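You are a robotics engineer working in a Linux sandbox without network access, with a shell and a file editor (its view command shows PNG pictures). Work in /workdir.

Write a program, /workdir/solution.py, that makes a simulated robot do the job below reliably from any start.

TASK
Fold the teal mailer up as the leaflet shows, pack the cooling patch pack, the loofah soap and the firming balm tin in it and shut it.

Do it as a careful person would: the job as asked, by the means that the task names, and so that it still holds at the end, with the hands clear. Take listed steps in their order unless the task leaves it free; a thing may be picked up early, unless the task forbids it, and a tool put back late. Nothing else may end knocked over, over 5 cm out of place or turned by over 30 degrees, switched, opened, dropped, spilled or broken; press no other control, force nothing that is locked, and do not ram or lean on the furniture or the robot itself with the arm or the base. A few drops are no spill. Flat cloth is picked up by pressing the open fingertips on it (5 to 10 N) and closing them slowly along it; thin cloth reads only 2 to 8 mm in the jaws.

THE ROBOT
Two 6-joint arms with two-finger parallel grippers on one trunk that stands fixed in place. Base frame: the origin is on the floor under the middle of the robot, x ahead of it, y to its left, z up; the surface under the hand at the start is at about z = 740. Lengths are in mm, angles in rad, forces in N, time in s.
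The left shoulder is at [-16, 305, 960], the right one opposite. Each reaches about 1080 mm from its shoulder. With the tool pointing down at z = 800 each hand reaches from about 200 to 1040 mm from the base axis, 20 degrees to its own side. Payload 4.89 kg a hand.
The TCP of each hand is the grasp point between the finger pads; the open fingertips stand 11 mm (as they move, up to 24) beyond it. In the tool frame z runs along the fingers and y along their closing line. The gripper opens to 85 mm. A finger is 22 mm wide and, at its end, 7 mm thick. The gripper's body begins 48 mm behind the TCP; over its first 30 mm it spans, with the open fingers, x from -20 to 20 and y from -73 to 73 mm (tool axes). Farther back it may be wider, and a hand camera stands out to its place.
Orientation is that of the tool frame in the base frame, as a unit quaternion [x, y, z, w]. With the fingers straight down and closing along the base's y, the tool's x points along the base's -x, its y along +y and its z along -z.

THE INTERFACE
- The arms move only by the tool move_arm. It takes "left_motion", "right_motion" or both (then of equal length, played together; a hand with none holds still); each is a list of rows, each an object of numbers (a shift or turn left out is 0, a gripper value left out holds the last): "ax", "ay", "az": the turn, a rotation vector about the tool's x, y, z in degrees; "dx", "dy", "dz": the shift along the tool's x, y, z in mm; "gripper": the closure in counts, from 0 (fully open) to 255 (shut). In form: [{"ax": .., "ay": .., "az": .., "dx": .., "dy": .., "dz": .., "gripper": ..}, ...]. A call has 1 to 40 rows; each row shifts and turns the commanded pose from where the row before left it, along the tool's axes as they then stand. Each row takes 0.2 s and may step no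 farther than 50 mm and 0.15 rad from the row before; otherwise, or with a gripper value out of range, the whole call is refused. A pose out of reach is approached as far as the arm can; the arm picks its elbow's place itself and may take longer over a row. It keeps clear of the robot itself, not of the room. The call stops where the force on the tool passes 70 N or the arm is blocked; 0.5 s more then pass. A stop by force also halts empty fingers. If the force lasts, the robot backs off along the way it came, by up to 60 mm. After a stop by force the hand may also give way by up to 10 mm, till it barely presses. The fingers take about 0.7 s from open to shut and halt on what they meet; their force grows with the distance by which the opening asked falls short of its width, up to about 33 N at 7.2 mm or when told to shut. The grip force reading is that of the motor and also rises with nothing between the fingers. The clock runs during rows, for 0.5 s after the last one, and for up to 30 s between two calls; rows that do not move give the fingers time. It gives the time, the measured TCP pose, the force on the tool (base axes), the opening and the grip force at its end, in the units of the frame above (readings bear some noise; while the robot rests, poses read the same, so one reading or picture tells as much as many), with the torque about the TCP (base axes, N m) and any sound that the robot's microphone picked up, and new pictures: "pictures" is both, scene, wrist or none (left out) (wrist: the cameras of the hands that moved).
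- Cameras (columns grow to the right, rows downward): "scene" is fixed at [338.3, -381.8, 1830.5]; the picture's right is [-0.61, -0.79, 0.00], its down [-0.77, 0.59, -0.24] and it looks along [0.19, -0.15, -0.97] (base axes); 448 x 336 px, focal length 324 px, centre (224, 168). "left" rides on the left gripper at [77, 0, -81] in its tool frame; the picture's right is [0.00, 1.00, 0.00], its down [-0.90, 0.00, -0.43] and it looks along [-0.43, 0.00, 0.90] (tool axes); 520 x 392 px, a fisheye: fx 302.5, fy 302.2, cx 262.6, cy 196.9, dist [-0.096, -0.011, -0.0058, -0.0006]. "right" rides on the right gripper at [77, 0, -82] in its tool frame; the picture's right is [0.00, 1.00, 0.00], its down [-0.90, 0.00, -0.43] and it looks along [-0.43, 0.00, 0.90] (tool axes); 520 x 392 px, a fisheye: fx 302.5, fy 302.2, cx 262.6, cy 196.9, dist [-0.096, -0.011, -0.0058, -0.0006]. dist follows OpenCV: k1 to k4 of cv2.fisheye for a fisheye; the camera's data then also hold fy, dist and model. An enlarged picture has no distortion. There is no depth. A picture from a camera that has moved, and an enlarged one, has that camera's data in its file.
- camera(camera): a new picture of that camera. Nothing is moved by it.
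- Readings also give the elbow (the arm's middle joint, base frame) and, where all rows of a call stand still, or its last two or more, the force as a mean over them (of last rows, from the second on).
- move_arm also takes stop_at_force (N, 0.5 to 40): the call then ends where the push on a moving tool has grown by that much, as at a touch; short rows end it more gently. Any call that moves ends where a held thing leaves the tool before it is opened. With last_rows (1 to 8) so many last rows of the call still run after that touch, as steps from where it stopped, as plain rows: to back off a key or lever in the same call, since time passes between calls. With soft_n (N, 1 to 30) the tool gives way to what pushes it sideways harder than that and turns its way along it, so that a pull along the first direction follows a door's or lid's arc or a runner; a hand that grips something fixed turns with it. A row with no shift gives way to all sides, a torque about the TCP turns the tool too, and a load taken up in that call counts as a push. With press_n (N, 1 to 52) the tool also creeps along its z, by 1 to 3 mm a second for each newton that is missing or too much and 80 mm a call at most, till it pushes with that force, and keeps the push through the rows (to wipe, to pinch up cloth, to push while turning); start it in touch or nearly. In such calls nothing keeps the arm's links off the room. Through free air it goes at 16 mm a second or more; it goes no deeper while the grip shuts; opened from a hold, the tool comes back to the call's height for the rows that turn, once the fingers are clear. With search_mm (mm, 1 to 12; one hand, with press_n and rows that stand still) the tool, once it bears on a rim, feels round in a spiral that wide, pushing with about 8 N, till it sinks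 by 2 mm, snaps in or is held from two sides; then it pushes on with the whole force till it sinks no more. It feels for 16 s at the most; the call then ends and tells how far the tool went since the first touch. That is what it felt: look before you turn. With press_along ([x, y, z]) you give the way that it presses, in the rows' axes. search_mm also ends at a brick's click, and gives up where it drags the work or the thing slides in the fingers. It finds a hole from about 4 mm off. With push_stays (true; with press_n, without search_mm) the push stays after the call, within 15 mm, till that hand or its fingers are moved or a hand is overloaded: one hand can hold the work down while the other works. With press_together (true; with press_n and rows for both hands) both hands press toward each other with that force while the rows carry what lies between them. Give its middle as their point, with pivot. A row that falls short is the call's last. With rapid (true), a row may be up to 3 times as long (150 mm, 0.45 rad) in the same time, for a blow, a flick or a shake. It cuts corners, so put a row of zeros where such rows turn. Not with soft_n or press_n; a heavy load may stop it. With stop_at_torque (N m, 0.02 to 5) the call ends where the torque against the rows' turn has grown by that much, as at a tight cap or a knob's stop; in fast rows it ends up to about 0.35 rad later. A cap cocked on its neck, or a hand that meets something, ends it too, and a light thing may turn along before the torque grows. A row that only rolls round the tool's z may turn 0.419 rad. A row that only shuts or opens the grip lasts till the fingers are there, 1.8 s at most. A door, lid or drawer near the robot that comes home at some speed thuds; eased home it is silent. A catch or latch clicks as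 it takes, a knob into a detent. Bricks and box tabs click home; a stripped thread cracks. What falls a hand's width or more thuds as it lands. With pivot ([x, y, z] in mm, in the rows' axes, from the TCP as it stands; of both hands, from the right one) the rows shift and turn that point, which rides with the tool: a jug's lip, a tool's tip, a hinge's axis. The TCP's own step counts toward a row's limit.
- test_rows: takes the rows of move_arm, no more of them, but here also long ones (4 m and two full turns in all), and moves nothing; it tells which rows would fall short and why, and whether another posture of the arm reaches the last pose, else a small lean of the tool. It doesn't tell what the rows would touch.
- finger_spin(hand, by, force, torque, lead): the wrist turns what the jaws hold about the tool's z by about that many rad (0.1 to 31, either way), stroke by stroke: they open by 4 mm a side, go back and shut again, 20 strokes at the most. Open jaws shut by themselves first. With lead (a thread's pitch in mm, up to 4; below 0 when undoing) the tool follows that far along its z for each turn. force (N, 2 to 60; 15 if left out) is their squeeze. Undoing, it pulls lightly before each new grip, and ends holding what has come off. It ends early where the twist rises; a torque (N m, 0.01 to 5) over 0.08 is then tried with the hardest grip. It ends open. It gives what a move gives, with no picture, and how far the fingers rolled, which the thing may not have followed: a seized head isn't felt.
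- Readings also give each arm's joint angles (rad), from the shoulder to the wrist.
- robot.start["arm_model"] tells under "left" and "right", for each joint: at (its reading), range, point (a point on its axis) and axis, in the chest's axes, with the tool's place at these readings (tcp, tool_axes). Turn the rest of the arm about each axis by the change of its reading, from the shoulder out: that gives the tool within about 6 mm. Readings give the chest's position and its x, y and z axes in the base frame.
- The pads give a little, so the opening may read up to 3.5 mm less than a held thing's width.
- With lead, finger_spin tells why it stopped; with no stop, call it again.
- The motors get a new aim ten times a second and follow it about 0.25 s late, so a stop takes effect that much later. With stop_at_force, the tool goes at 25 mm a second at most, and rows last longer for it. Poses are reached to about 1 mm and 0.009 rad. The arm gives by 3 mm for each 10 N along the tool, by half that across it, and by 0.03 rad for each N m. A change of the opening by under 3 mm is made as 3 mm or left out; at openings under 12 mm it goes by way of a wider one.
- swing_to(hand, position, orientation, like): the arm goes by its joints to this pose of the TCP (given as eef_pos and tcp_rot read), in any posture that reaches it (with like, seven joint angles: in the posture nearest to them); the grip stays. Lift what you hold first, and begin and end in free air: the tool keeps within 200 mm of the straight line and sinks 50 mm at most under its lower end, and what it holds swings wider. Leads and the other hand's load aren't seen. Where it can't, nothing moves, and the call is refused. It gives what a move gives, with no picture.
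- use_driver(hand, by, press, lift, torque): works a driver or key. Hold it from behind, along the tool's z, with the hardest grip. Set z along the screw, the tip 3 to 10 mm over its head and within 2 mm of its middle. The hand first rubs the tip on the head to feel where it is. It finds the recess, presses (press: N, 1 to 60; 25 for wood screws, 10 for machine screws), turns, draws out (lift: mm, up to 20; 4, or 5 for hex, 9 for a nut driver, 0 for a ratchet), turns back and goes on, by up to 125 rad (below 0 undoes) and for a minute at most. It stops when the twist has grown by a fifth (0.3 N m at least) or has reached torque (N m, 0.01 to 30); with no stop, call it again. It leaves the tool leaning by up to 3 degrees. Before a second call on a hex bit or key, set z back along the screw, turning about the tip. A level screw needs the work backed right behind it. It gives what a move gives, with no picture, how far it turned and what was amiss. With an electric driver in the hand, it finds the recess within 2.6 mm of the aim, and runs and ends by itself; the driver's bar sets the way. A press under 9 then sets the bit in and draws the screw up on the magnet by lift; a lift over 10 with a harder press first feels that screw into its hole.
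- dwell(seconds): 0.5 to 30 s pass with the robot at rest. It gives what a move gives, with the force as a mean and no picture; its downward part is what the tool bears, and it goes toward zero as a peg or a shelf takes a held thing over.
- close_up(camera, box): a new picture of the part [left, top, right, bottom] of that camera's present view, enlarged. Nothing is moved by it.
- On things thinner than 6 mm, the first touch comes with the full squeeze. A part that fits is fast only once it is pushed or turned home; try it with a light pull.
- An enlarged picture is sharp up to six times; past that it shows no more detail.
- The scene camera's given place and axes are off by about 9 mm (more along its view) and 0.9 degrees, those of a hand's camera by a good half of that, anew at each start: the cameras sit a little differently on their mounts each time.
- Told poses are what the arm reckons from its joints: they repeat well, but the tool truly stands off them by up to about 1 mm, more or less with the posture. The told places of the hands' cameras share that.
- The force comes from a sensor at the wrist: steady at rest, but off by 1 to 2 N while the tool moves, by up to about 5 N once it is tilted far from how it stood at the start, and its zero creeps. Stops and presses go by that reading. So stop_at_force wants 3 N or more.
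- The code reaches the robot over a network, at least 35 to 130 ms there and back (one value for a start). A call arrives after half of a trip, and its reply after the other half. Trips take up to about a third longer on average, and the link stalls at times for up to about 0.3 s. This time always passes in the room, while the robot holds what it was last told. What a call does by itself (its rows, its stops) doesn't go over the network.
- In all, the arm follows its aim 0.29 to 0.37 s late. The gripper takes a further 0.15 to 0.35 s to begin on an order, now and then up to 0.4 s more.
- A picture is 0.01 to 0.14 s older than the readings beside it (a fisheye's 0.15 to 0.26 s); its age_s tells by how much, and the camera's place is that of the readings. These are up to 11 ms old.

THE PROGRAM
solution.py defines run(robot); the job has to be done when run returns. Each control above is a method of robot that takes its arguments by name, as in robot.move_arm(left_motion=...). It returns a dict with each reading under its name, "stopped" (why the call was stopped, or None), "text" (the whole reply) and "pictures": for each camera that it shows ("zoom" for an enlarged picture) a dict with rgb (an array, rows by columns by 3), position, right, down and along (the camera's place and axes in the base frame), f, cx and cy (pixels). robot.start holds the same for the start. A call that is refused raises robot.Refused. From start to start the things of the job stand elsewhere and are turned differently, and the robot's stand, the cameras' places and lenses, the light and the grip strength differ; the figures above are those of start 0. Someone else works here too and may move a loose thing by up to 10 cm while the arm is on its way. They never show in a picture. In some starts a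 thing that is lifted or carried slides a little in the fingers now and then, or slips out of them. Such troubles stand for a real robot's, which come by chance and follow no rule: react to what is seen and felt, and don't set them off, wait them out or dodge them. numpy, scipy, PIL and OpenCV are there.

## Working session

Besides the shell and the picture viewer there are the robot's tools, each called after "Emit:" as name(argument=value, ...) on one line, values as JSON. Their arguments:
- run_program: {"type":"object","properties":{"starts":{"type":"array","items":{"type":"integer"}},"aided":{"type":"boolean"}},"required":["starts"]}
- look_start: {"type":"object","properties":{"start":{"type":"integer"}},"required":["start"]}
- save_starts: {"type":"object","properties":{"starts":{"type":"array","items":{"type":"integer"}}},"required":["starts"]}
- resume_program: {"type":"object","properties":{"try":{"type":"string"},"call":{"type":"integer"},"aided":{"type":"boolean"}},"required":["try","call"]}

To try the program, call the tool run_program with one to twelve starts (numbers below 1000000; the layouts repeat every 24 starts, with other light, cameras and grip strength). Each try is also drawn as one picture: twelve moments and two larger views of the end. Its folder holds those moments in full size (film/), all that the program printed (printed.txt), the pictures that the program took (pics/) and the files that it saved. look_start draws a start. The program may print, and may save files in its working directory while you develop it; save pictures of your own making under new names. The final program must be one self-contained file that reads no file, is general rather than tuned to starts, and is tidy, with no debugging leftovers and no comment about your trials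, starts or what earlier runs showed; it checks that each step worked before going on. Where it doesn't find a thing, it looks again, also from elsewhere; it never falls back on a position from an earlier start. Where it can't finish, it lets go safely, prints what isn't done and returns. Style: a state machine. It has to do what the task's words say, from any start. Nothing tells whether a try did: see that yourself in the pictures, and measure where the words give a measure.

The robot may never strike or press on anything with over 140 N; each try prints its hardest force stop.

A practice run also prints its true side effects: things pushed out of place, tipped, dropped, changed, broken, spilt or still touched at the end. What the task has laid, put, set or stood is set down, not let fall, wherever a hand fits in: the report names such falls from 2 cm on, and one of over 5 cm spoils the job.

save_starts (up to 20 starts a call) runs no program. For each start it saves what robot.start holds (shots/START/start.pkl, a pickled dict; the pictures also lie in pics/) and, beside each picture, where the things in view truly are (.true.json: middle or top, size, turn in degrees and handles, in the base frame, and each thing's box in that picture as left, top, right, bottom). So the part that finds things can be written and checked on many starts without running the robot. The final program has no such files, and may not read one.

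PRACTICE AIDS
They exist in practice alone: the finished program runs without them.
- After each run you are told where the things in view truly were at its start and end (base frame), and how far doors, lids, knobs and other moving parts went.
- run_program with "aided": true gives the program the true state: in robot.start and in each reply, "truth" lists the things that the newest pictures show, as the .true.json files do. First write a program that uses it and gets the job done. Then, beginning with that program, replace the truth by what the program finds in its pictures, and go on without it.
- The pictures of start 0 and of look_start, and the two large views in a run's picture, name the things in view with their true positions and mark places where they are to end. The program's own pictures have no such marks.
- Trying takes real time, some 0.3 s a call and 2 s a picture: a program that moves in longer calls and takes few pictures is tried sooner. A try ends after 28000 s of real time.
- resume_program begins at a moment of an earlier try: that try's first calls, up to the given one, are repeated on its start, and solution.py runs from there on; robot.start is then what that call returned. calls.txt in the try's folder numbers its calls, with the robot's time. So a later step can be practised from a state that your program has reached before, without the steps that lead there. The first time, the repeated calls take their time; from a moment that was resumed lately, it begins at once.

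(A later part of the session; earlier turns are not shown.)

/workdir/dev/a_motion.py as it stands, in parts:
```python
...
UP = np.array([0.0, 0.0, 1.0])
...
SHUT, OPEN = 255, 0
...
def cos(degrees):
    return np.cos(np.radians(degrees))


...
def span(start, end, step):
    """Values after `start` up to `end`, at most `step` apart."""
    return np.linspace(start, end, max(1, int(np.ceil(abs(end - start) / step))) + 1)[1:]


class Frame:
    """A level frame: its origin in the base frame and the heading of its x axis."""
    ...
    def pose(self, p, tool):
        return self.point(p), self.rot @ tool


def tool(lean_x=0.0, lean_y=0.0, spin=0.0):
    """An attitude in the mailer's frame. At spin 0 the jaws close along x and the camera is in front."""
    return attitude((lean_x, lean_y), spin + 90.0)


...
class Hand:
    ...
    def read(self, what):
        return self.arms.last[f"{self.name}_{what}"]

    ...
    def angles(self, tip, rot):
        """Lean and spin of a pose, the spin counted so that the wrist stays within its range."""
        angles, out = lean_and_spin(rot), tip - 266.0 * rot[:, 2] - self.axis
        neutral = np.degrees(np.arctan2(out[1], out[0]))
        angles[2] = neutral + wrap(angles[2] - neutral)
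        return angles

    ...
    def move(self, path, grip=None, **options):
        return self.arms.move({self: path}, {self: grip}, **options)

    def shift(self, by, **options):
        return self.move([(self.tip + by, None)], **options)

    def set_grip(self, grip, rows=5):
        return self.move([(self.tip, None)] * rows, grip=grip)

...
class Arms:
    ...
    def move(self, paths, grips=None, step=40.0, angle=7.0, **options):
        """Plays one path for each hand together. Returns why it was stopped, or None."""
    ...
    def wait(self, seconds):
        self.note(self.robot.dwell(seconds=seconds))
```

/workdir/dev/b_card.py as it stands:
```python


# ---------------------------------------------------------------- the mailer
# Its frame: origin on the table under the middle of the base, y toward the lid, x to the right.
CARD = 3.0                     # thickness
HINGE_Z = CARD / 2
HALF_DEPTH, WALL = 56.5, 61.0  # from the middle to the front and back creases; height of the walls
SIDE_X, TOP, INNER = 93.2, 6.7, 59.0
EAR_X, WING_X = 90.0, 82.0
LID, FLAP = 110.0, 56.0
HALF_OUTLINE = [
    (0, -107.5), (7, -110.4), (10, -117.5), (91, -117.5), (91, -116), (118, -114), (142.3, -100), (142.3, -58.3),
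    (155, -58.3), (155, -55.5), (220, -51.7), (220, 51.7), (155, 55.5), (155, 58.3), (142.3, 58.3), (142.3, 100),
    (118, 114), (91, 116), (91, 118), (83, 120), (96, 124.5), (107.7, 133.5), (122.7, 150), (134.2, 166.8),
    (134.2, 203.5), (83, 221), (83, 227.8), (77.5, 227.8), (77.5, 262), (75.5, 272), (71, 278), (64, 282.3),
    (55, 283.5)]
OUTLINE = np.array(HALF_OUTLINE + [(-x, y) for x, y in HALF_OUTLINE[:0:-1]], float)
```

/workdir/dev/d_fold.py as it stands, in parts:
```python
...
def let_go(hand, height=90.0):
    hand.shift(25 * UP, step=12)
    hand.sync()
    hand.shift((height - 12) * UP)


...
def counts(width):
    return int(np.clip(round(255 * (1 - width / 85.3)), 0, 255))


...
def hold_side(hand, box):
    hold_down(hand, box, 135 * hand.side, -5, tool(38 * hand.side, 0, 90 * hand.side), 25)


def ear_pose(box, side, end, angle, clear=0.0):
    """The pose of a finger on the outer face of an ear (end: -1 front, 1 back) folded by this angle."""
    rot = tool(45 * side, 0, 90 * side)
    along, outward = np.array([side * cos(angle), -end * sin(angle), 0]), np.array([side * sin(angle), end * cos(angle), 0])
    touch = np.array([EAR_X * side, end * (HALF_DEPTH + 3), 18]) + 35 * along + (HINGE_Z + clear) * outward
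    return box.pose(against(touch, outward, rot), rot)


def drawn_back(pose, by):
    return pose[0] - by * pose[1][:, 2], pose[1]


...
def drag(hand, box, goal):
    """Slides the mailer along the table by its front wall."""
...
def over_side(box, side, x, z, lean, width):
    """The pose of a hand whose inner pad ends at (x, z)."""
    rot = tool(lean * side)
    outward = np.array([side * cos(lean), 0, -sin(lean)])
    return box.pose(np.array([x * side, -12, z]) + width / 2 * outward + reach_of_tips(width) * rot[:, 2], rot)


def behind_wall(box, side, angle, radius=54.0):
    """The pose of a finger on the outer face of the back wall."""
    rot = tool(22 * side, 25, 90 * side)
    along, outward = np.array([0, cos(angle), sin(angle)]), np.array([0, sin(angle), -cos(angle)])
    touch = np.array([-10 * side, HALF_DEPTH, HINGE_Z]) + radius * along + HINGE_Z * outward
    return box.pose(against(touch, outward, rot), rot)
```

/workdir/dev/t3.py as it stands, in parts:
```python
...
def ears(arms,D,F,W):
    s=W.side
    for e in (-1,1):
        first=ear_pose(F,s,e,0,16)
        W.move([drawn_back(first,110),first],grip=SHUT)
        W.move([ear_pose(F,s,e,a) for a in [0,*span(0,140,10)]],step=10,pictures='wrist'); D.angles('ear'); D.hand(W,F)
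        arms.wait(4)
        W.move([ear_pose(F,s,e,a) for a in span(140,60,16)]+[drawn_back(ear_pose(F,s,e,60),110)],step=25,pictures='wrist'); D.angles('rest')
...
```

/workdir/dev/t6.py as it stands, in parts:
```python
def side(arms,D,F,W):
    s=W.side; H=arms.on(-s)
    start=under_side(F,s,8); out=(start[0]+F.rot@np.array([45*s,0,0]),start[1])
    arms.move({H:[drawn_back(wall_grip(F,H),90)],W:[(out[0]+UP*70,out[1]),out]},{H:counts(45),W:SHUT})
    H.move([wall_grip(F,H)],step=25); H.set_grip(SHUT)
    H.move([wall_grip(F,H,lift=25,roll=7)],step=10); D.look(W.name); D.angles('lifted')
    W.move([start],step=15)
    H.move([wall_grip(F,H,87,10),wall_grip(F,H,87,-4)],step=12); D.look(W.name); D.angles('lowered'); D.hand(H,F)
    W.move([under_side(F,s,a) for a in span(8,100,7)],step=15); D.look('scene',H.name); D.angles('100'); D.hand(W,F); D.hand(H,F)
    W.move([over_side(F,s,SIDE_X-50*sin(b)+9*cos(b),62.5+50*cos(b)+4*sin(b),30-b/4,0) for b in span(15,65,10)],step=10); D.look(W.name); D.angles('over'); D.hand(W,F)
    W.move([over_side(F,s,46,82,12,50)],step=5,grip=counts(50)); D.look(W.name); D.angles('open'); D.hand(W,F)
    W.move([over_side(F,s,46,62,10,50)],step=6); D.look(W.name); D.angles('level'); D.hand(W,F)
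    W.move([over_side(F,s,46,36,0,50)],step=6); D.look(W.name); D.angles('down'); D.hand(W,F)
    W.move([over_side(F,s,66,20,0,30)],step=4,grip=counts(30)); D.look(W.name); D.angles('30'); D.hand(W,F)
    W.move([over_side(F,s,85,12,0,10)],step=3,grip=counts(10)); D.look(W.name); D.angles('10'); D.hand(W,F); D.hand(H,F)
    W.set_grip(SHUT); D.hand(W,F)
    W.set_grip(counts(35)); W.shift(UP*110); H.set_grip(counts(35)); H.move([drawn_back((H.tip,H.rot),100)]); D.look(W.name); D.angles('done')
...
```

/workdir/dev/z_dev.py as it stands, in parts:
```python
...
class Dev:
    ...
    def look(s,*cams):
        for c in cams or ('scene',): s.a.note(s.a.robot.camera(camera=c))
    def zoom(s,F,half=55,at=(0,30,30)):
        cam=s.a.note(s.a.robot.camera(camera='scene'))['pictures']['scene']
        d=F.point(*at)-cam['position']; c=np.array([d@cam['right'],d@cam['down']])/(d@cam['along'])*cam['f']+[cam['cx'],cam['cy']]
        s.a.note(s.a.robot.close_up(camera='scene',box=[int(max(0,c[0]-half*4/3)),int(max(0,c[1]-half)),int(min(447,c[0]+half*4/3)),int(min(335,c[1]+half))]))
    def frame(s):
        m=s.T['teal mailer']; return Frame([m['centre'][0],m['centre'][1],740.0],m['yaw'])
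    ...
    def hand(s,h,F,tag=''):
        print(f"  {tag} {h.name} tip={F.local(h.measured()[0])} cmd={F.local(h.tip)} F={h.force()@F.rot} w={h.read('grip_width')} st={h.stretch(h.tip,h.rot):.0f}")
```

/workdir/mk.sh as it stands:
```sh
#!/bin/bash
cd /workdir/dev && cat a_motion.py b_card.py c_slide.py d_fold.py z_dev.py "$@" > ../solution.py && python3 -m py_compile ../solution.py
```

View /tmp/m.png

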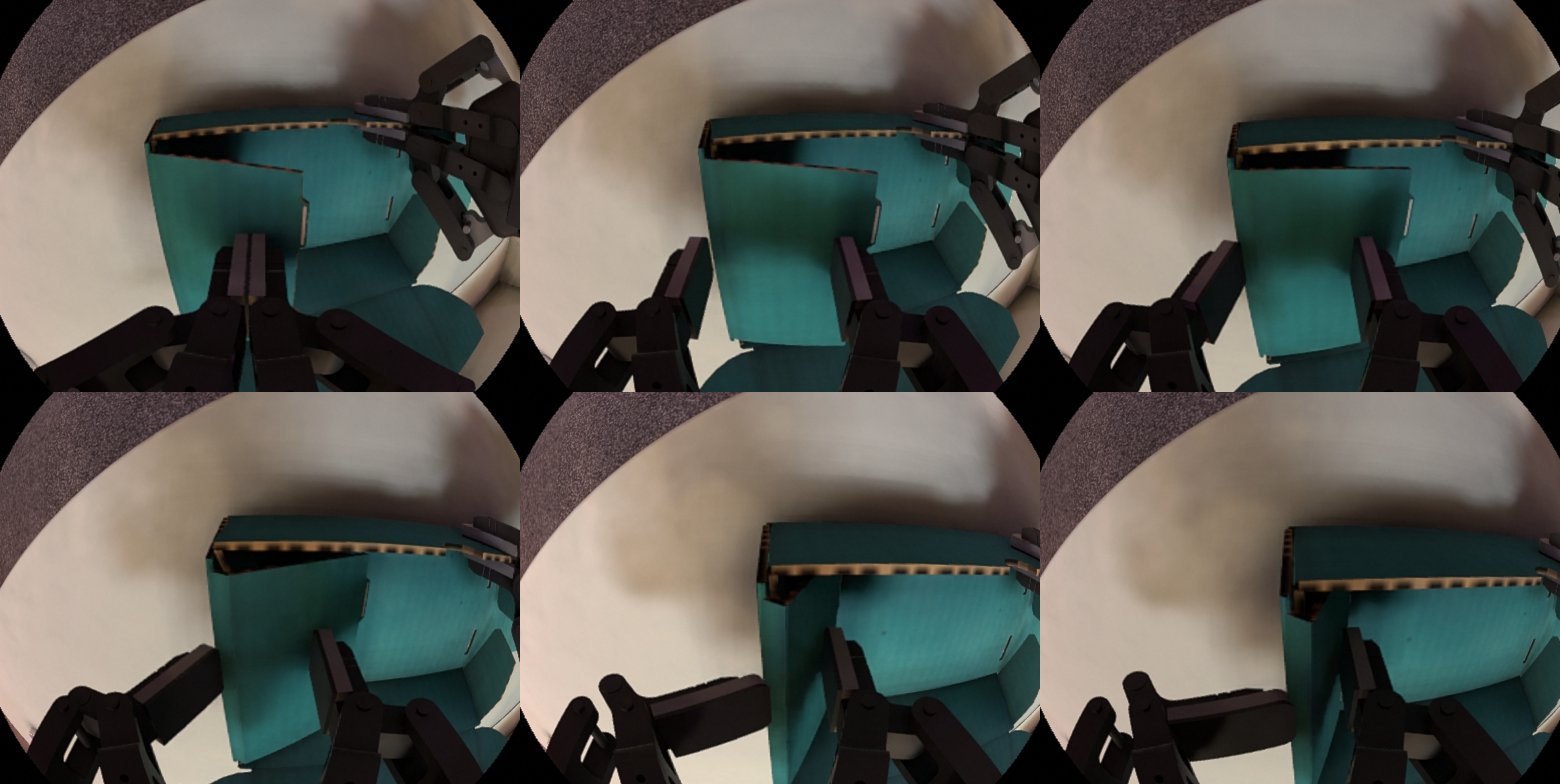

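```bash
cd /workdir && sed -n '103,118p' runs/033_start9/calls.txt | tr '\n' ';'
python3 - <<'EOF'
p='/workdir/dev/t6.py'; s=open(p).read()
s=s.replace("over_side(F,s,46,82,12,50)],step=5,grip=counts(50)","over_side(F,s,44,82,15,62)],step=5,grip=counts(62)")
s=s.replace("W.move([over_side(F,s,46,62,10,50)],step=6); D.look(W.name); D.angles('level'); D.hand(W,F)","W.move([over_side(F,s,44,61,12,62)],step=6); D.look(W.name); D.angles('level'); D.hand(W,F)\n    W.move([over_side(F,s,45,50,6,52)],step=3,grip=counts(52)); D.look(W.name); D.angles('52'); D.hand(W,F)")
s=s.replace("over_side(F,s,46,36,0,50)","over_side(F,s,44,34,0,52)")
open(p,'w').write(s)
p='/workdir/dev/t3.py'; s=open(p).read()
s=s.replace(",step=10,pictures='wrist'); D.angles('ear'); D.hand(W,F)",",step=10)").replace("first=ear_pose(F,s,e,0,16)","first=ear_pose(F,s,e,-25 if e>0 else 0,16)").replace("[0,*span(0,140,10)]","span(-35 if e>0 else -10,140,10)")
open(p,'w').write(s)
EOF
cat > dev/t9.py <<'EOF'
def run(robot):
    arms=Arms(robot); D=Dev(arms); F=Frame([558,146,740],-47.6); L,R=arms.both; W,H,s=L,R,-1
    first=behind_wall(F,s,68); b=F.rot@np.array([0,65.,0])
    for a in (156,163):
        W.move([behind_wall(F,s,a,54*cos(50)/cos(180-a))],step=4); D.look(); D.angles(a); D.hand(W,F)
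    arms.wait(8); D.hand(W,F)
    W.move([behind_wall(F,s,a) for a in span(150,84,12)]+[(first[0]+b,None),(first[0]+b+F.rot@np.array([150*s,0,120]),None)],step=20); D.look(); D.angles('rest')
    let_go(H); F=D.frame()
    L.move([F.pose((-250,0,200),tool(0,0,0))])
    drag(R,F,Frame([650,150,740],-70)); D.look(); D.angles('dragged'); F=D.frame()
    hold_side(R,F); ears(arms,D,F,L); let_go(R); hold_side(L,F); ears(arms,D,F,R); let_go(L); D.look(); F=D.frame()
    side(arms,D,F,R); D.zoom(F)
EOF
./mk.sh t3.py t6.py t9.py
```

```text
103 212.1 s camera;104 218.3 s move_arm;105 220.6 s move_arm;106 222.3 s move_arm;107 224.4 s move_arm;108 229.2 s move_arm;109 229.3 s camera;110 232.8 s move_arm;111 233.0 s camera;112 240.3 s move_arm;113 240.4 s camera;114 244.9 s move_arm;115 245.0 s camera;116 253.7 s dwell;117 258.6 s move_arm;118 258.7 s camera;
```

Emit:
resume_program(try="runs/033_start9", call=115, aided=true)

```text
start 9: the program ran to its end; ended at 390 s after 75 calls; force stops 0; side effects: kit box flap is still touched; picture: runs/034_start9/film.png
truly, at the start (base frame, mm): teal mailer middle [734.0, 91.0, 741.0], turned -19.0 degrees; cooling patch pack middle [563.0, 356.0, 749.0], turned 53.0 degrees; teal mailer inside top [735.0, 94.0, 743.0], turned -19.0 degrees; loofah soap middle [419.0, 309.0, 750.0], turned -97.0 degrees; firming balm tin middle [1046.0, -174.0, 749.0], turned 58.0 degrees; wiring chart middle [768.0, 598.0, 873.0], turned 135.0 degrees; teal mailer front wall middle [705.0, 9.0, 741.0], turned to 0.0 degrees (shut 90.0, open 0.0); teal mailer left front ear middle [597.0, 48.0, 741.0], turned to -0.0 degrees (shut 90.0, open 0.0); teal mailer left lid wing middle [693.0, 289.0, 741.0], turned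 to 0.0 degrees (shut 90.0, open 0.0); teal mailer right front ear middle [814.0, -28.0, 741.0], turned to -0.0 degrees (shut 90.0, open 0.0); teal mailer tuck flap middle [818.0, 331.0, 741.0], turned to -0.0 degrees (shut 90.0, open 0.0); teal mailer left outer wall middle [617.0, 132.0, 741.0], turned to -0.0 degrees (shut 90.0, open 0.0); teal mailer left wall top middle [585.0, 143.0, 741.0], turned to 0.0 degrees (shut 90.0, open 0.0); teal mailer left back ear middle [654.0, 210.0, 741.0], turned to 0.0 degrees (shut 90.0, open 0.0); teal mailer lid middle [791.0, 253.0, 741.0], turned to -0.0 degrees (shut 90.0, open 0.0); teal mailer right outer wall middle [851.0, 50.0, 741.0], turned to -0.0 degrees (shut 90.0, open 0.0)
truly, at the end (base frame, mm): teal mailer middle [615.0, 159.0, 742.0], turned 54.0 degrees; cooling patch pack middle [440.0, 559.0, 749.0], turned 53.0 degrees; teal mailer inside top [612.0, 162.0, 743.0], turned 54.0 degrees; loofah soap middle [340.0, 479.0, 750.0], turned -97.0 degrees; firming balm tin middle [1046.0, -174.0, 749.0], turned 58.0 degrees; teal mailer lid middle [572.0, 190.0, 856.0], turned to -20.5 degrees (shut 90.0, open 0.0); teal mailer left lid wing middle [510.0, 106.0, 856.0], turned to -1.3 degrees (shut 90.0, open 0.0); teal mailer tuck flap middle [553.0, 204.0, 932.0], turned to -25.6 degrees (shut 90.0, open 0.0); teal mailer left back ear middle [498.0, 124.0, 775.0], turned to -74.1 degrees (shut 90.0, open 0.0); teal mailer back wall middle [574.0, 189.0, 772.0], turned to 101.6 degrees (shut 90.0, open 0.0); teal mailer front wall middle [681.0, 111.0, 757.0], turned to 31.5 degrees (shut 90.0, open 0.0); teal mailer left front ear middle [612.0, 37.0, 776.0], turned to 64.9 degrees (shut 90.0, open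 0.0); teal mailer right lid wing middle [633.0, 275.0, 856.0], turned to 0.1 degrees (shut 90.0, open 0.0); teal mailer left outer wall middle [542.0, 59.0, 742.0], turned to -0.0 degrees (shut 90.0, open 0.0); teal mailer right front ear middle [745.0, 206.0, 763.0], turned to 16.5 degrees (shut 90.0, open 0.0); teal mailer left wall top middle [522.0, 31.0, 741.0], turned to 0.1 degrees (shut 90.0, open 0.0)
truly, parts that move: teal mailer front wall turns from 90 (shut) to 0 (open) degrees: 0 at the start, 0 to 86.6 on the way, 31.5 at the end; teal mailer left front ear turns from 90 (shut) to 0 (open) degrees: -0 at the start, -0 to 141 on the way, 64.9 at the end; teal mailer left lid wing turns from 90 (shut) to 0 (open) degrees: 0 at the start, -12.8 to 2 on the way, -1.3 at the end; teal mailer right front ear turns from 90 (shut) to 0 (open) degrees: -0 at the start, -0.1 to 34.3 on the way, 16.5 at the end; teal mailer tuck flap turns from 90 (shut) to 0 (open) degrees: -0 at the start, -58 to 1.4 on the way, -25.6 at the end; teal mailer left outer wall turns from 90 (shut) to 0 (open) degrees: -0 at the start, -0 to 0.9 on the way, -0 at the end; teal mailer left wall top turns from 90 (shut) to 0 (open) degrees: 0 at the start, 0 to 0.3 on the way, 0.1 at the end; teal mailer left back ear turns from 90 (shut) to 0 (open) degrees: 0 at the start, -136.5 to 0 on the way, -74.1 at the end
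.0, 162.0, 741.0] -46.0 0
   STOP stopped in row 3 (left hand): the held thing left the tool; the commanded pose is now the measured one
lifted t=359 BW=132 FW=78 LBE=-78 LFE=80 LLW=-1 RBE=-38 RFE=17 RWT=1 TF=1 [635.0, 135.0, 742.0] 16.0 0
lowered t=362 BW=146 FW=78 LBE=-74 LFE=80 LLW=-9 L=-6 RBE=-38 RFE=17 RWT=1 TF=1 [635.0, 132.0, 741.0] 17.0 0
   left tip=[-29.5 -58.1  28. ] cmd=[-30.  -57.9  23.5] F=[-1.2  0.1 10.9] w=0.0 st=354
100 t=367 BW=153 FW=79 LBE=-74 LFE=78 LLW=-9 L=-28 RBE=-38 RFE=17 RWT=1 TF=-14 [627.0, 148.0, 741.0] 24.0 0
   right tip=[ 91.9 -10.8 118.5] cmd=[ 86.3 -12.  109.9] F=[11.2  0.6 15.5] w=0.0 st=719
   left tip=[-31.1 -58.9  26. ] cmd=[-30.  -57.9  23.5] F=[-2.5 -1.2  8.1] w=0.0 st=354
over t=369 BW=161 FW=72 LBE=-85 LFE=47 LLW=-4 L=-27 RBE=-74 RFE=17 RWT=1 TF=-58 [592.0, 164.0, 741.0] 45.0 0
   right tip=[ 56.8 -10.9  94.1] cmd=[ 51.7 -12.   87.3] F=[12.4  1.9 12. ] w=0.0 st=698
open t=371 BW=161 FW=72 LBE=-82 LFE=64 LLW=-4 L=-36 RBE=-74 RFE=17 RWT=1 TF=-48 [591.0, 165.0, 741.0] 50.0 0
   right tip=[ 73.  -12.   70.7] cmd=[ 72.3 -12.   67.9] F=[ 3.  -0.1  3.9] w=61.5 st=699
level t=373 BW=160 FW=72 LBE=-81 LFE=65 LLW=-1 L=-42 RBE=-72 RFE=17 RWT=1 TF=-28 [593.0, 164.0, 741.0] 51.0 0
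   right tip=[ 73.8 -11.7  49.5] cmd=[ 73.  -12.   48.4] F=[3.1 0.  2. ] w=61.5 st=694
52 t=375 BW=159 FW=69 LBE=-80 LFE=65 LLW=-1 L=-46 RBE=-69 RFE=17 RWT=1 TF=-29 [594.0, 163.0, 741.0] 51.0 0
   right tip=[ 71.  -12.   45.5] cmd=[ 70.4 -12.   43.3] F=[ 3.3 -0.3  2.4] w=51.6 st=690
down t=376 BW=154 FW=65 LBE=-78 LFE=65 LLW=-1 L=-50 RBE=-59 RFE=17 RWT=1 TF=-28 [597.0, 160.0, 741.0] 53.0 0
   right tip=[ 70.6 -12.4  30.5] cmd=[ 70. -12.  30.] F=[ 1.  -0.4  0.6] w=51.6 st=686
30 t=378 BW=153 FW=30 LBE=-78 LFE=65 LLW=-1 L=-40 RBE=-55 RFE=17 RWT=1 TF=-28 [599.0, 159.0, 741.0] 52.0 0
   right tip=[ 81.1 -12.6  19.4] cmd=[ 81.  -12.   19.1] F=[-0.1  0.1  2. ] w=30.7 st=686
   STOP stopped in row 4 (right hand): the held thing left the tool; the commanded pose is now the measured one
10 t=380 BW=153 FW=11 LBE=-78 LFE=65 LLW=-1 L=-30 RBE=-54 RFE=17 RWT=1 TF=-28 [599.0, 159.0, 741.0] 51.0 0
   right tip=[ 91.1 -12.3  12.7] cmd=[ 91.1 -12.3  12.7] F=[ 0.6 -0.1  1.3] w=9.6 st=687
   left tip=[-31.2 -58.3  24.8] cmd=[-30.  -57.9  23.5] F=[-1.2  0.5  3.4] w=0.0 st=354
   right tip=[ 91.3 -12.3  13.1] cmd=[ 91.1 -12.3  12.7] F=[ 0.6 -0.6  1.3] w=0.0 st=687
done t=390 BW=102 FW=32 LBE=-74 LFE=65 LLW=-1 L=-21 RBE=-41 RFE=16 RWT=1 TF=-26 [615.0, 159.0, 742.0] 54.0 0
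```

```bash
cd /workdir && head -16 runs/034_start9/printed.txt | cut -c1-150
```

```text
156 t=247 BW=146 FW=78 LBE=-18 L=2 RBE=-18 [558.0, 146.0, 741.0] -48.0 0
   left tip=[ 9.8 25.9 28.6] cmd=[10.  24.1 22. ] F=[-0.9  6.1 32.6] w=0.0 st=437
163 t=248 BW=149 FW=78 LBE=-26 L=2 RBE=-26 [558.0, 146.0, 741.0] -48.0 0
   left tip=[10.  26.  26.3] cmd=[10.  23.7 18.4] F=[-1.7  3.9 37. ] w=0.0 st=437
   left tip=[10.  22.4 19.3] cmd=[10.  23.7 18.4] F=[-0.1 -1.  20.6] w=0.0 st=437
rest t=261 BW=96 FW=64 LBE=-38 L=-4 RBE=-38 RIW=1 TF=1 [559.0, 146.0, 742.0] -48.0 0
dragged t=280 BW=89 FW=78 LBE=-38 RBE=-38 TF=1 [648.0, 153.0, 741.0] -70.0 0
rest t=301 BW=89 FW=76 LBE=-38 LFE=81 RBE=-38 TF=1 [650.0, 154.0, 741.0] -70.0 0
rest t=315 BW=93 FW=76 LBE=-79 LFE=81 L=1 RBE=-38 RWT=1 TF=1 [601.0, 125.0, 741.0] -48.0 0
rest t=334 BW=92 FW=78 LBE=-80 LFE=81 L=1 RBE=-38 RFE=2 RWT=1 TF=1 [644.0, 167.0, 741.0] -34.0 0
rest t=348 BW=91 FW=78 LBE=-83 LFE=81 LLW=1 L=1 RBE=-38 RFE=17 RWT=1 TF=1 [622.0, 162.0, 741.0] -46.0 0
   STOP stopped in row 3 (left hand): the held thing left the tool; the commanded pose is now the measured one
lifted t=359 BW=132 FW=78 LBE=-78 LFE=80 LLW=-1 RBE=-38 RFE=17 RWT=1 TF=1 [635.0, 135.0, 742.0] 16.0 0
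lowered t=362 BW=146 FW=78 LBE=-74 LFE=80 LLW=-9 L=-6 RBE=-38 RFE=17 RWT=1 TF=1 [635.0, 132.0, 741.0] 17.0 0
   left tip=[-29.5 -58.1  28. ] cmd=[-30.  -57.9  23.5] F=[-1.2  0.1 10.9] w=0.0 st=354
100 t=367 BW=153 FW=79 LBE=-74 LFE=78 LLW=-9 L=-28 RBE=-38 RFE=17 RWT=1 TF=-14 [627.0, 148.0, 741.0] 24.0 0
```

View /workdir/runs/034_start9/film.png

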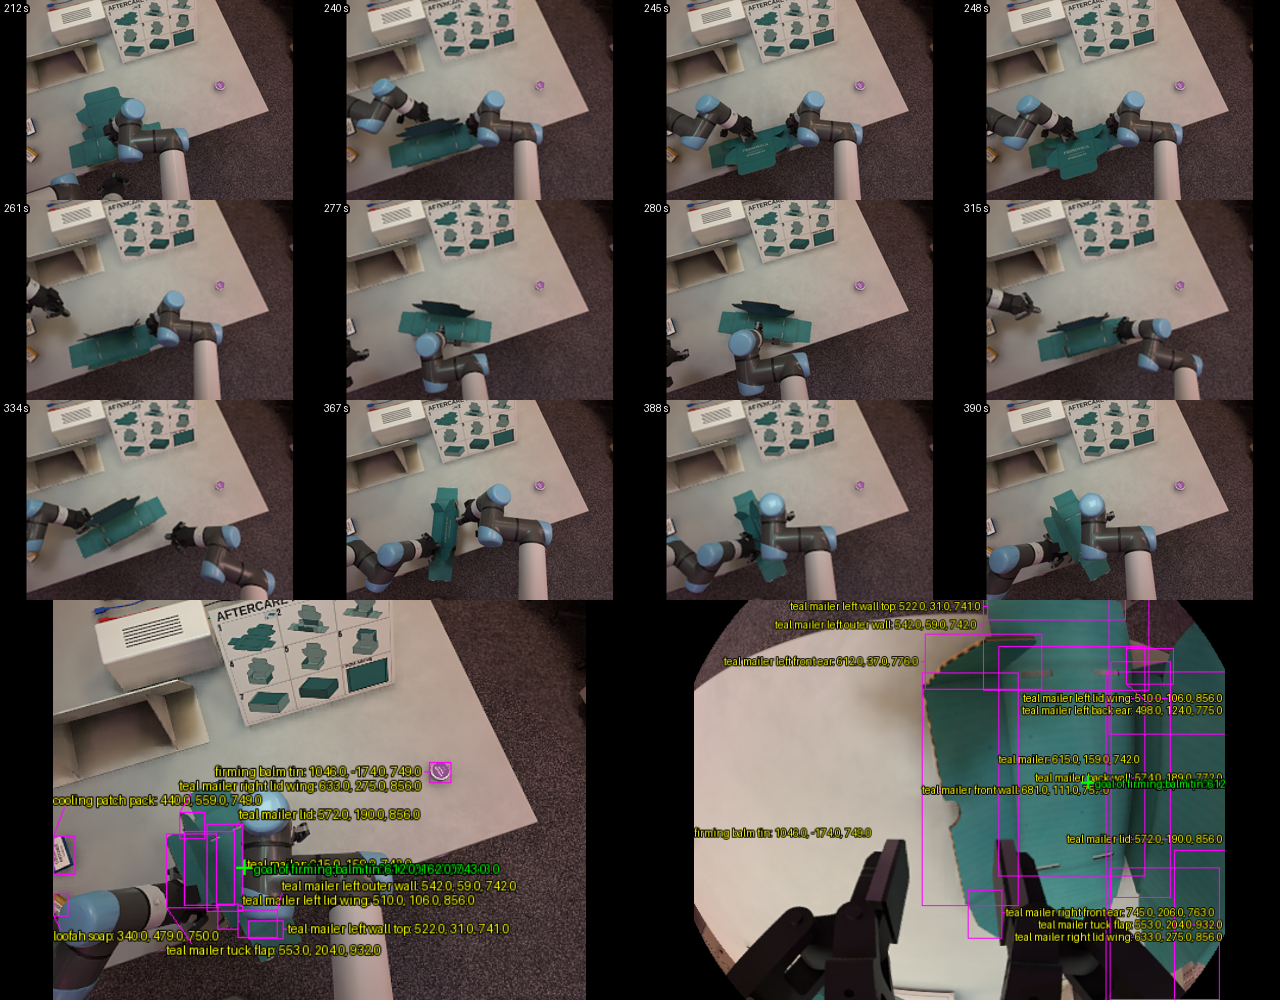

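```bash
cd /workdir
git_dummy=1; python3 - <<'EOF'
p='/workdir/dev/t3.py'; s=open(p).read()
s=s.replace("first=ear_pose(F,s,e,-25 if e>0 else 0,16)","first=ear_pose(F,s,e,0,16)").replace("span(-35 if e>0 else -10,140,10)","span(-10,140,10)")
open(p,'w').write(s)
EOF
cat > dev/t9.py <<'EOF'
def run(robot):
    arms=Arms(robot); D=Dev(arms); F=Frame([653,152,740],-70); H,W=arms.both; s=1
    def go(tag,x,z,lean,w,step=4):
        W.move([over_side(F,s,x,z,lean,w)],step=step,grip=counts(w),pictures='wrist'); D.angles(tag); D.hand(W,F)
    go('open',44,82,15,62); go('level',44,64,12,62); go('52',45,52,6,52); go('down',44,42,0,52); go('down',44,30,0,52); go('30',66,20,0,30); go('10',85,12,0,10)
    W.set_grip(SHUT); D.look('right'); D.angles('shut'); D.hand(W,F)
    H.set_grip(counts(35)); H.move([drawn_back((H.tip,H.rot),100)]); D.look('right'); D.angles('free')
    r=tool(-40,25,-90)
    H.move([F.pose((-200,60,190),r),F.pose((-150,140,150),r),F.pose((-50,130,100),r)],grip=SHUT); H.move([F.pose((-50,66,85),r)],step=6); D.look('right','left'); D.angles('pushed'); D.hand(H,F); D.hand(W,F)
    W.shift(-UP*6,step=2); D.look('right'); D.angles('lower'); D.hand(W,F)
    H.move([F.pose((-50,130,100),r),F.pose((-180,140,170),r)])
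    W.set_grip(counts(35)); W.shift(UP*110); D.look('right'); D.angles('done'); D.zoom(F)
EOF
./mk.sh t9.py
```

```text
(no output)
```

Emit:
resume_program(try="runs/033_start9", call=166, aided=true)

```text
start 9: the program ran to its end; ended at 397 s after 24 calls; force stops 2, the hardest at 77 N; side effects: none; picture: runs/035_start9/film.png
truly, at the start (base frame, mm): teal mailer middle [734.0, 91.0, 741.0], turned -19.0 degrees; cooling patch pack middle [563.0, 356.0, 749.0], turned 53.0 degrees; teal mailer inside top [735.0, 94.0, 743.0], turned -19.0 degrees; loofah soap middle [419.0, 309.0, 750.0], turned -97.0 degrees; firming balm tin middle [1046.0, -174.0, 749.0], turned 58.0 degrees; wiring chart middle [768.0, 598.0, 873.0], turned 135.0 degrees; teal mailer front wall middle [705.0, 9.0, 741.0], turned to 0.0 degrees (shut 90.0, open 0.0); teal mailer left front ear middle [597.0, 48.0, 741.0], turned to -0.0 degrees (shut 90.0, open 0.0); teal mailer left lid wing middle [693.0, 289.0, 741.0], turned to 0.0 degrees (shut 90.0, open 0.0); teal mailer right front ear middle [814.0, -28.0, 741.0], turned to -0.0 degrees (shut 90.0, open 0.0); teal mailer tuck flap middle [818.0, 331.0, 741.0], turned to -0.0 degrees (shut 90.0, open 0.0); teal mailer left outer wall middle [617.0, 132.0, 741.0], turned to -0.0 degrees (shut 90.0, open 0.0); teal mailer left wall top middle [585.0, 143.0, 741.0], turned to 0.0 degrees (shut 90.0, open 0.0); teal mailer left back ear middle [654.0, 210.0, 741.0], turned to 0.0 degrees (shut 90.0, open 0.0); teal mailer lid middle [791.0, 253.0, 741.0], turned to -0.0 degrees (shut 90.0, open 0.0); teal mailer right outer wall middle [851.0, 50.0, 741.0], turned to -0.0 degrees (shut 90.0, open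 0.0)
truly, at the end (base frame, mm): teal mailer middle [645.0, 187.0, 741.0], turned -71.0 degrees; cooling patch pack middle [440.0, 559.0, 749.0], turned 53.0 degrees; teal mailer inside top [649.0, 188.0, 743.0], turned -71.0 degrees; loofah soap middle [340.0, 479.0, 750.0], turned -97.0 degrees; firming balm tin middle [1046.0, -174.0, 749.0], turned 58.0 degrees; teal mailer right inner wall middle [692.0, 50.0, 823.0], turned to 1.4 degrees (shut 90.0, open 0.0); teal mailer right lid wing middle [745.0, 111.0, 857.0], turned to -0.8 degrees (shut 90.0, open 0.0); teal mailer left lid wing middle [677.0, 308.0, 857.0], turned to 1.3 degrees (shut 90.0, open 0.0); teal mailer right wall top middle [688.0, 60.0, 792.0], turned to 19.6 degrees (shut 90.0, open 0.0); teal mailer tuck flap middle [718.0, 212.0, 938.0], turned to 1.3 degrees (shut 90.0, open 0.0); teal mailer right front ear middle [639.0, 84.0, 775.0], turned to 78.7 degrees (shut 90.0, open 0.0); teal mailer right outer wall middle [682.0, 80.0, 765.0], turned to 50.2 degrees (shut 90.0, open 0.0); teal mailer right back ear middle [709.0, 109.0, 774.0], turned to 80.6 degrees (shut 90.0, open 0.0); teal mailer lid middle [711.0, 209.0, 857.0], turned to 1.3 degrees (shut 90.0, open 0.0); teal mailer left back ear middle [648.0, 289.0, 773.0], turned to 75.0 degrees (shut 90.0, open 0.0); teal mailer front wall middle [586.0, 166.0, 771.0], turned to 78.1 degrees (shut 90.0, open 0.0)
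truly, parts that move: teal mailer front wall turns from 90 (shut) to 0 (open) degrees: 0 at the start, 0 to 87.1 on the way, 78.1 at the end; teal mailer left front ear turns from 90 (shut) to 0 (open) degrees: -0 at the start, -0 to 137 on the way, 78.4 at the end; teal mailer left lid wing turns from 90 (shut) to 0 (open) degrees: 0 at the start, 0 to 7 on the way, 1.3 at the end; teal mailer right front ear turns from 90 (shut) to 0 (open) degrees: -0 at the start, -0.1 to 136.8 on the way, 78.7 at the end; teal mailer tuck flap turns from 90 (shut) to 0 (open) degrees: -0 at the start, -0 to 1.3 on the way, 1.3 at the end; teal mailer left outer wall turns from 90 (shut) to 0 (open) degrees: -0 at the start, -0 to 3.6 on the way, 0.4 at the end; teal mailer left wall top turns from 90 (shut) to 0 (open) degrees: 0 at the start, 0 to 1.4 on the way, 1.3 at the end; teal mailer left back ear turns from 90 (shut) to 0 (open) degrees: 0 at the start, -14.8 to 131.7 on the way, 75 at the end
d=[ 72.3 -12.   67.9] F=[ 0.6 -0.3  0.9] w=62.1 st=661
level t=367 BW=77 FW=87 LBE=75 LFE=78 LOW=1 L=1 RBE=86 RFE=88 RIW=2 ROW=80 RWT=27 [653.0, 152.0, 741.0] -70.0 0
   right tip=[ 73.  -12.1  55.3] cmd=[ 73.  -12.   51.4] F=[ 3.1 -5.  10.9] w=62.9 st=663
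52 t=369 BW=77 FW=87 LBE=75 LFE=78 LOW=1 L=1 RBE=89 RFE=89 RIW=1 ROW=87 RWT=23 [653.0, 152.0, 741.0] -70.0 0
   right tip=[ 70.9 -11.8  54.3] cmd=[ 70.4 -12.   45.3] F=[ 2.8 -7.2 19.4] w=53.1 st=672
down t=370 BW=77 FW=87 LBE=75 LFE=78 LOW=1 L=1 RBE=89 RFE=89 RIW=2 ROW=89 RWT=27 [653.0, 152.0, 741.0] -70.0 0
   right tip=[ 69.5 -11.7  50.8] cmd=[ 70. -12.  38.] F=[ 2.4 -7.2 27. ] w=53.9 st=681
down t=372 BW=77 FW=87 LBE=75 LFE=78 LOW=1 L=1 RBE=89 RFE=89 RIW=5 ROW=87 RWT=29 [653.0, 152.0, 741.0] -70.0 0
   right tip=[ 70.5 -11.2  49.2] cmd=[ 70. -12.  26.] F=[  4.3 -13.4  47.6] w=56.0 st=679
   STOP stopped in row 4 (right hand): the force on the tool passed its limit at 72 N (the readings are from after the stop); the commanded pose is now the measured one
30 t=373 BW=77 FW=87 LBE=75 LFE=78 LOW=1 L=1 RBE=90 RFE=90 ROW=90 RWT=20 [653.0, 153.0, 742.0] -69.0 0
   right tip=[ 79.  -10.   55.3] cmd=[ 79.  -10.   55.3] F=[ 1.5 -2.4  7.1] w=30.7 st=685
   STOP stopped in row 11 (right hand): the force on the tool passed its limit at 77 N (the readings are from after the stop); the commanded pose is now the measured one
10 t=376 BW=77 FW=86 LBE=75 LFE=78 LOW=1 L=1 RBE=90 RFE=90 RIW=-4 ROW=90 RWT=12 [654.0, 156.0, 742.0] -69.0 0
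   right tip=[86.5 -7.  58.2] cmd=[86.5 -7.  58.2] F=[2.8 0.3 6.1] w=10.7 st=681
shut t=378 BW=77 FW=86 LBE=75 LFE=78 LOW=1 L=1 RBE=92 RFE=97 RIW=2 ROW=91 RWT=3 [654.0, 157.0, 742.0] -69.0 0
   right tip=[88.3 -7.  58.8] cmd=[86.5 -7.  58.2] F=[ 6.5 -4.8  9.4] w=5.2 st=681
free t=382 BW=77 FW=80 LBE=75 LFE=78 L=1 RBE=89 RFE=89 RIW=4 ROW=87 RWT=4 [654.0, 163.0, 742.0] -70.0 0
pushed t=388 BW=92 FW=79 LBE=75 LFE=78 LLW=7 L=4 RBE=89 RFE=85 RIW=4 RLW=-13 ROW=72 RWT=18 TF=1 [646.0, 177.0, 742.0] -69.0 0
   left tip=[-53.2  66.8  86.2] cmd=[-50.  66.  85.] F=[-0.6  2.7  2.3] w=0.0 st=579
   right tip=[86.  -7.5 55.9] cmd=[86.5 -7.  58.2] F=[ 0.6 -2.8  0.7] w=4.1 st=681
lower t=390 BW=92 FW=79 LBE=75 LFE=78 LLW=7 L=4 RBE=89 RFE=84 RIW=4 RLW=-12 ROW=71 RWT=19 TF=1 [646.0, 177.0, 742.0] -69.0 0
   right tip=[87.2 -6.9 55.6] cmd=[86.5 -7.  52.2] F=[ 3.  -1.9  9.9] w=4.3 st=680
done t=396 BW=83 FW=78 LBE=75 LFE=78 LLW=1 L=1 RBE=81 RFE=79 RIW=1 RLW=-1 ROW=50 RWT=20 TF=1 [645.0, 187.0, 741.0] -71.0 0
```

```bash
cd /workdir; ls; ls dev runs | head -100; cat mk.sh
```

```text
__pycache__
dev
mk.sh
mont.py
ortho.py
pics
runs
shots
solution.py
start0
tools_truth.py
dev:
a_motion.py
b_card.py
c_slide.py
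d_fold.py
old
t1.py
t2.py
t3.py
t4.py
t5.py
t6.py
t7.py
t8.py
t9.py
x1.py
x2.py
x3.py
x4.py
x5.py
x6.py
y1.py
z_dev.py

runs:
003_start3
004_start21
005_start8
006_start8
007_start8
008_start8
009_start8
010_start8
011_start8
012_start8
013_start8
014_start8
015_start9
016_start9
017_start9
018_start9
019_start9
020_start9
021_start9
022_start9
023_start9
024_start9
025_start9
026_start0
027_start9
028_start9
029_start9
030_start9
031_start9
032_start9
033_start9
034_start9
035_start9
#!/bin/bash
cd /workdir/dev && cat a_motion.py b_card.py c_slide.py d_fold.py z_dev.py "$@" > ../solution.py && python3 -m py_compile ../solution.py
```

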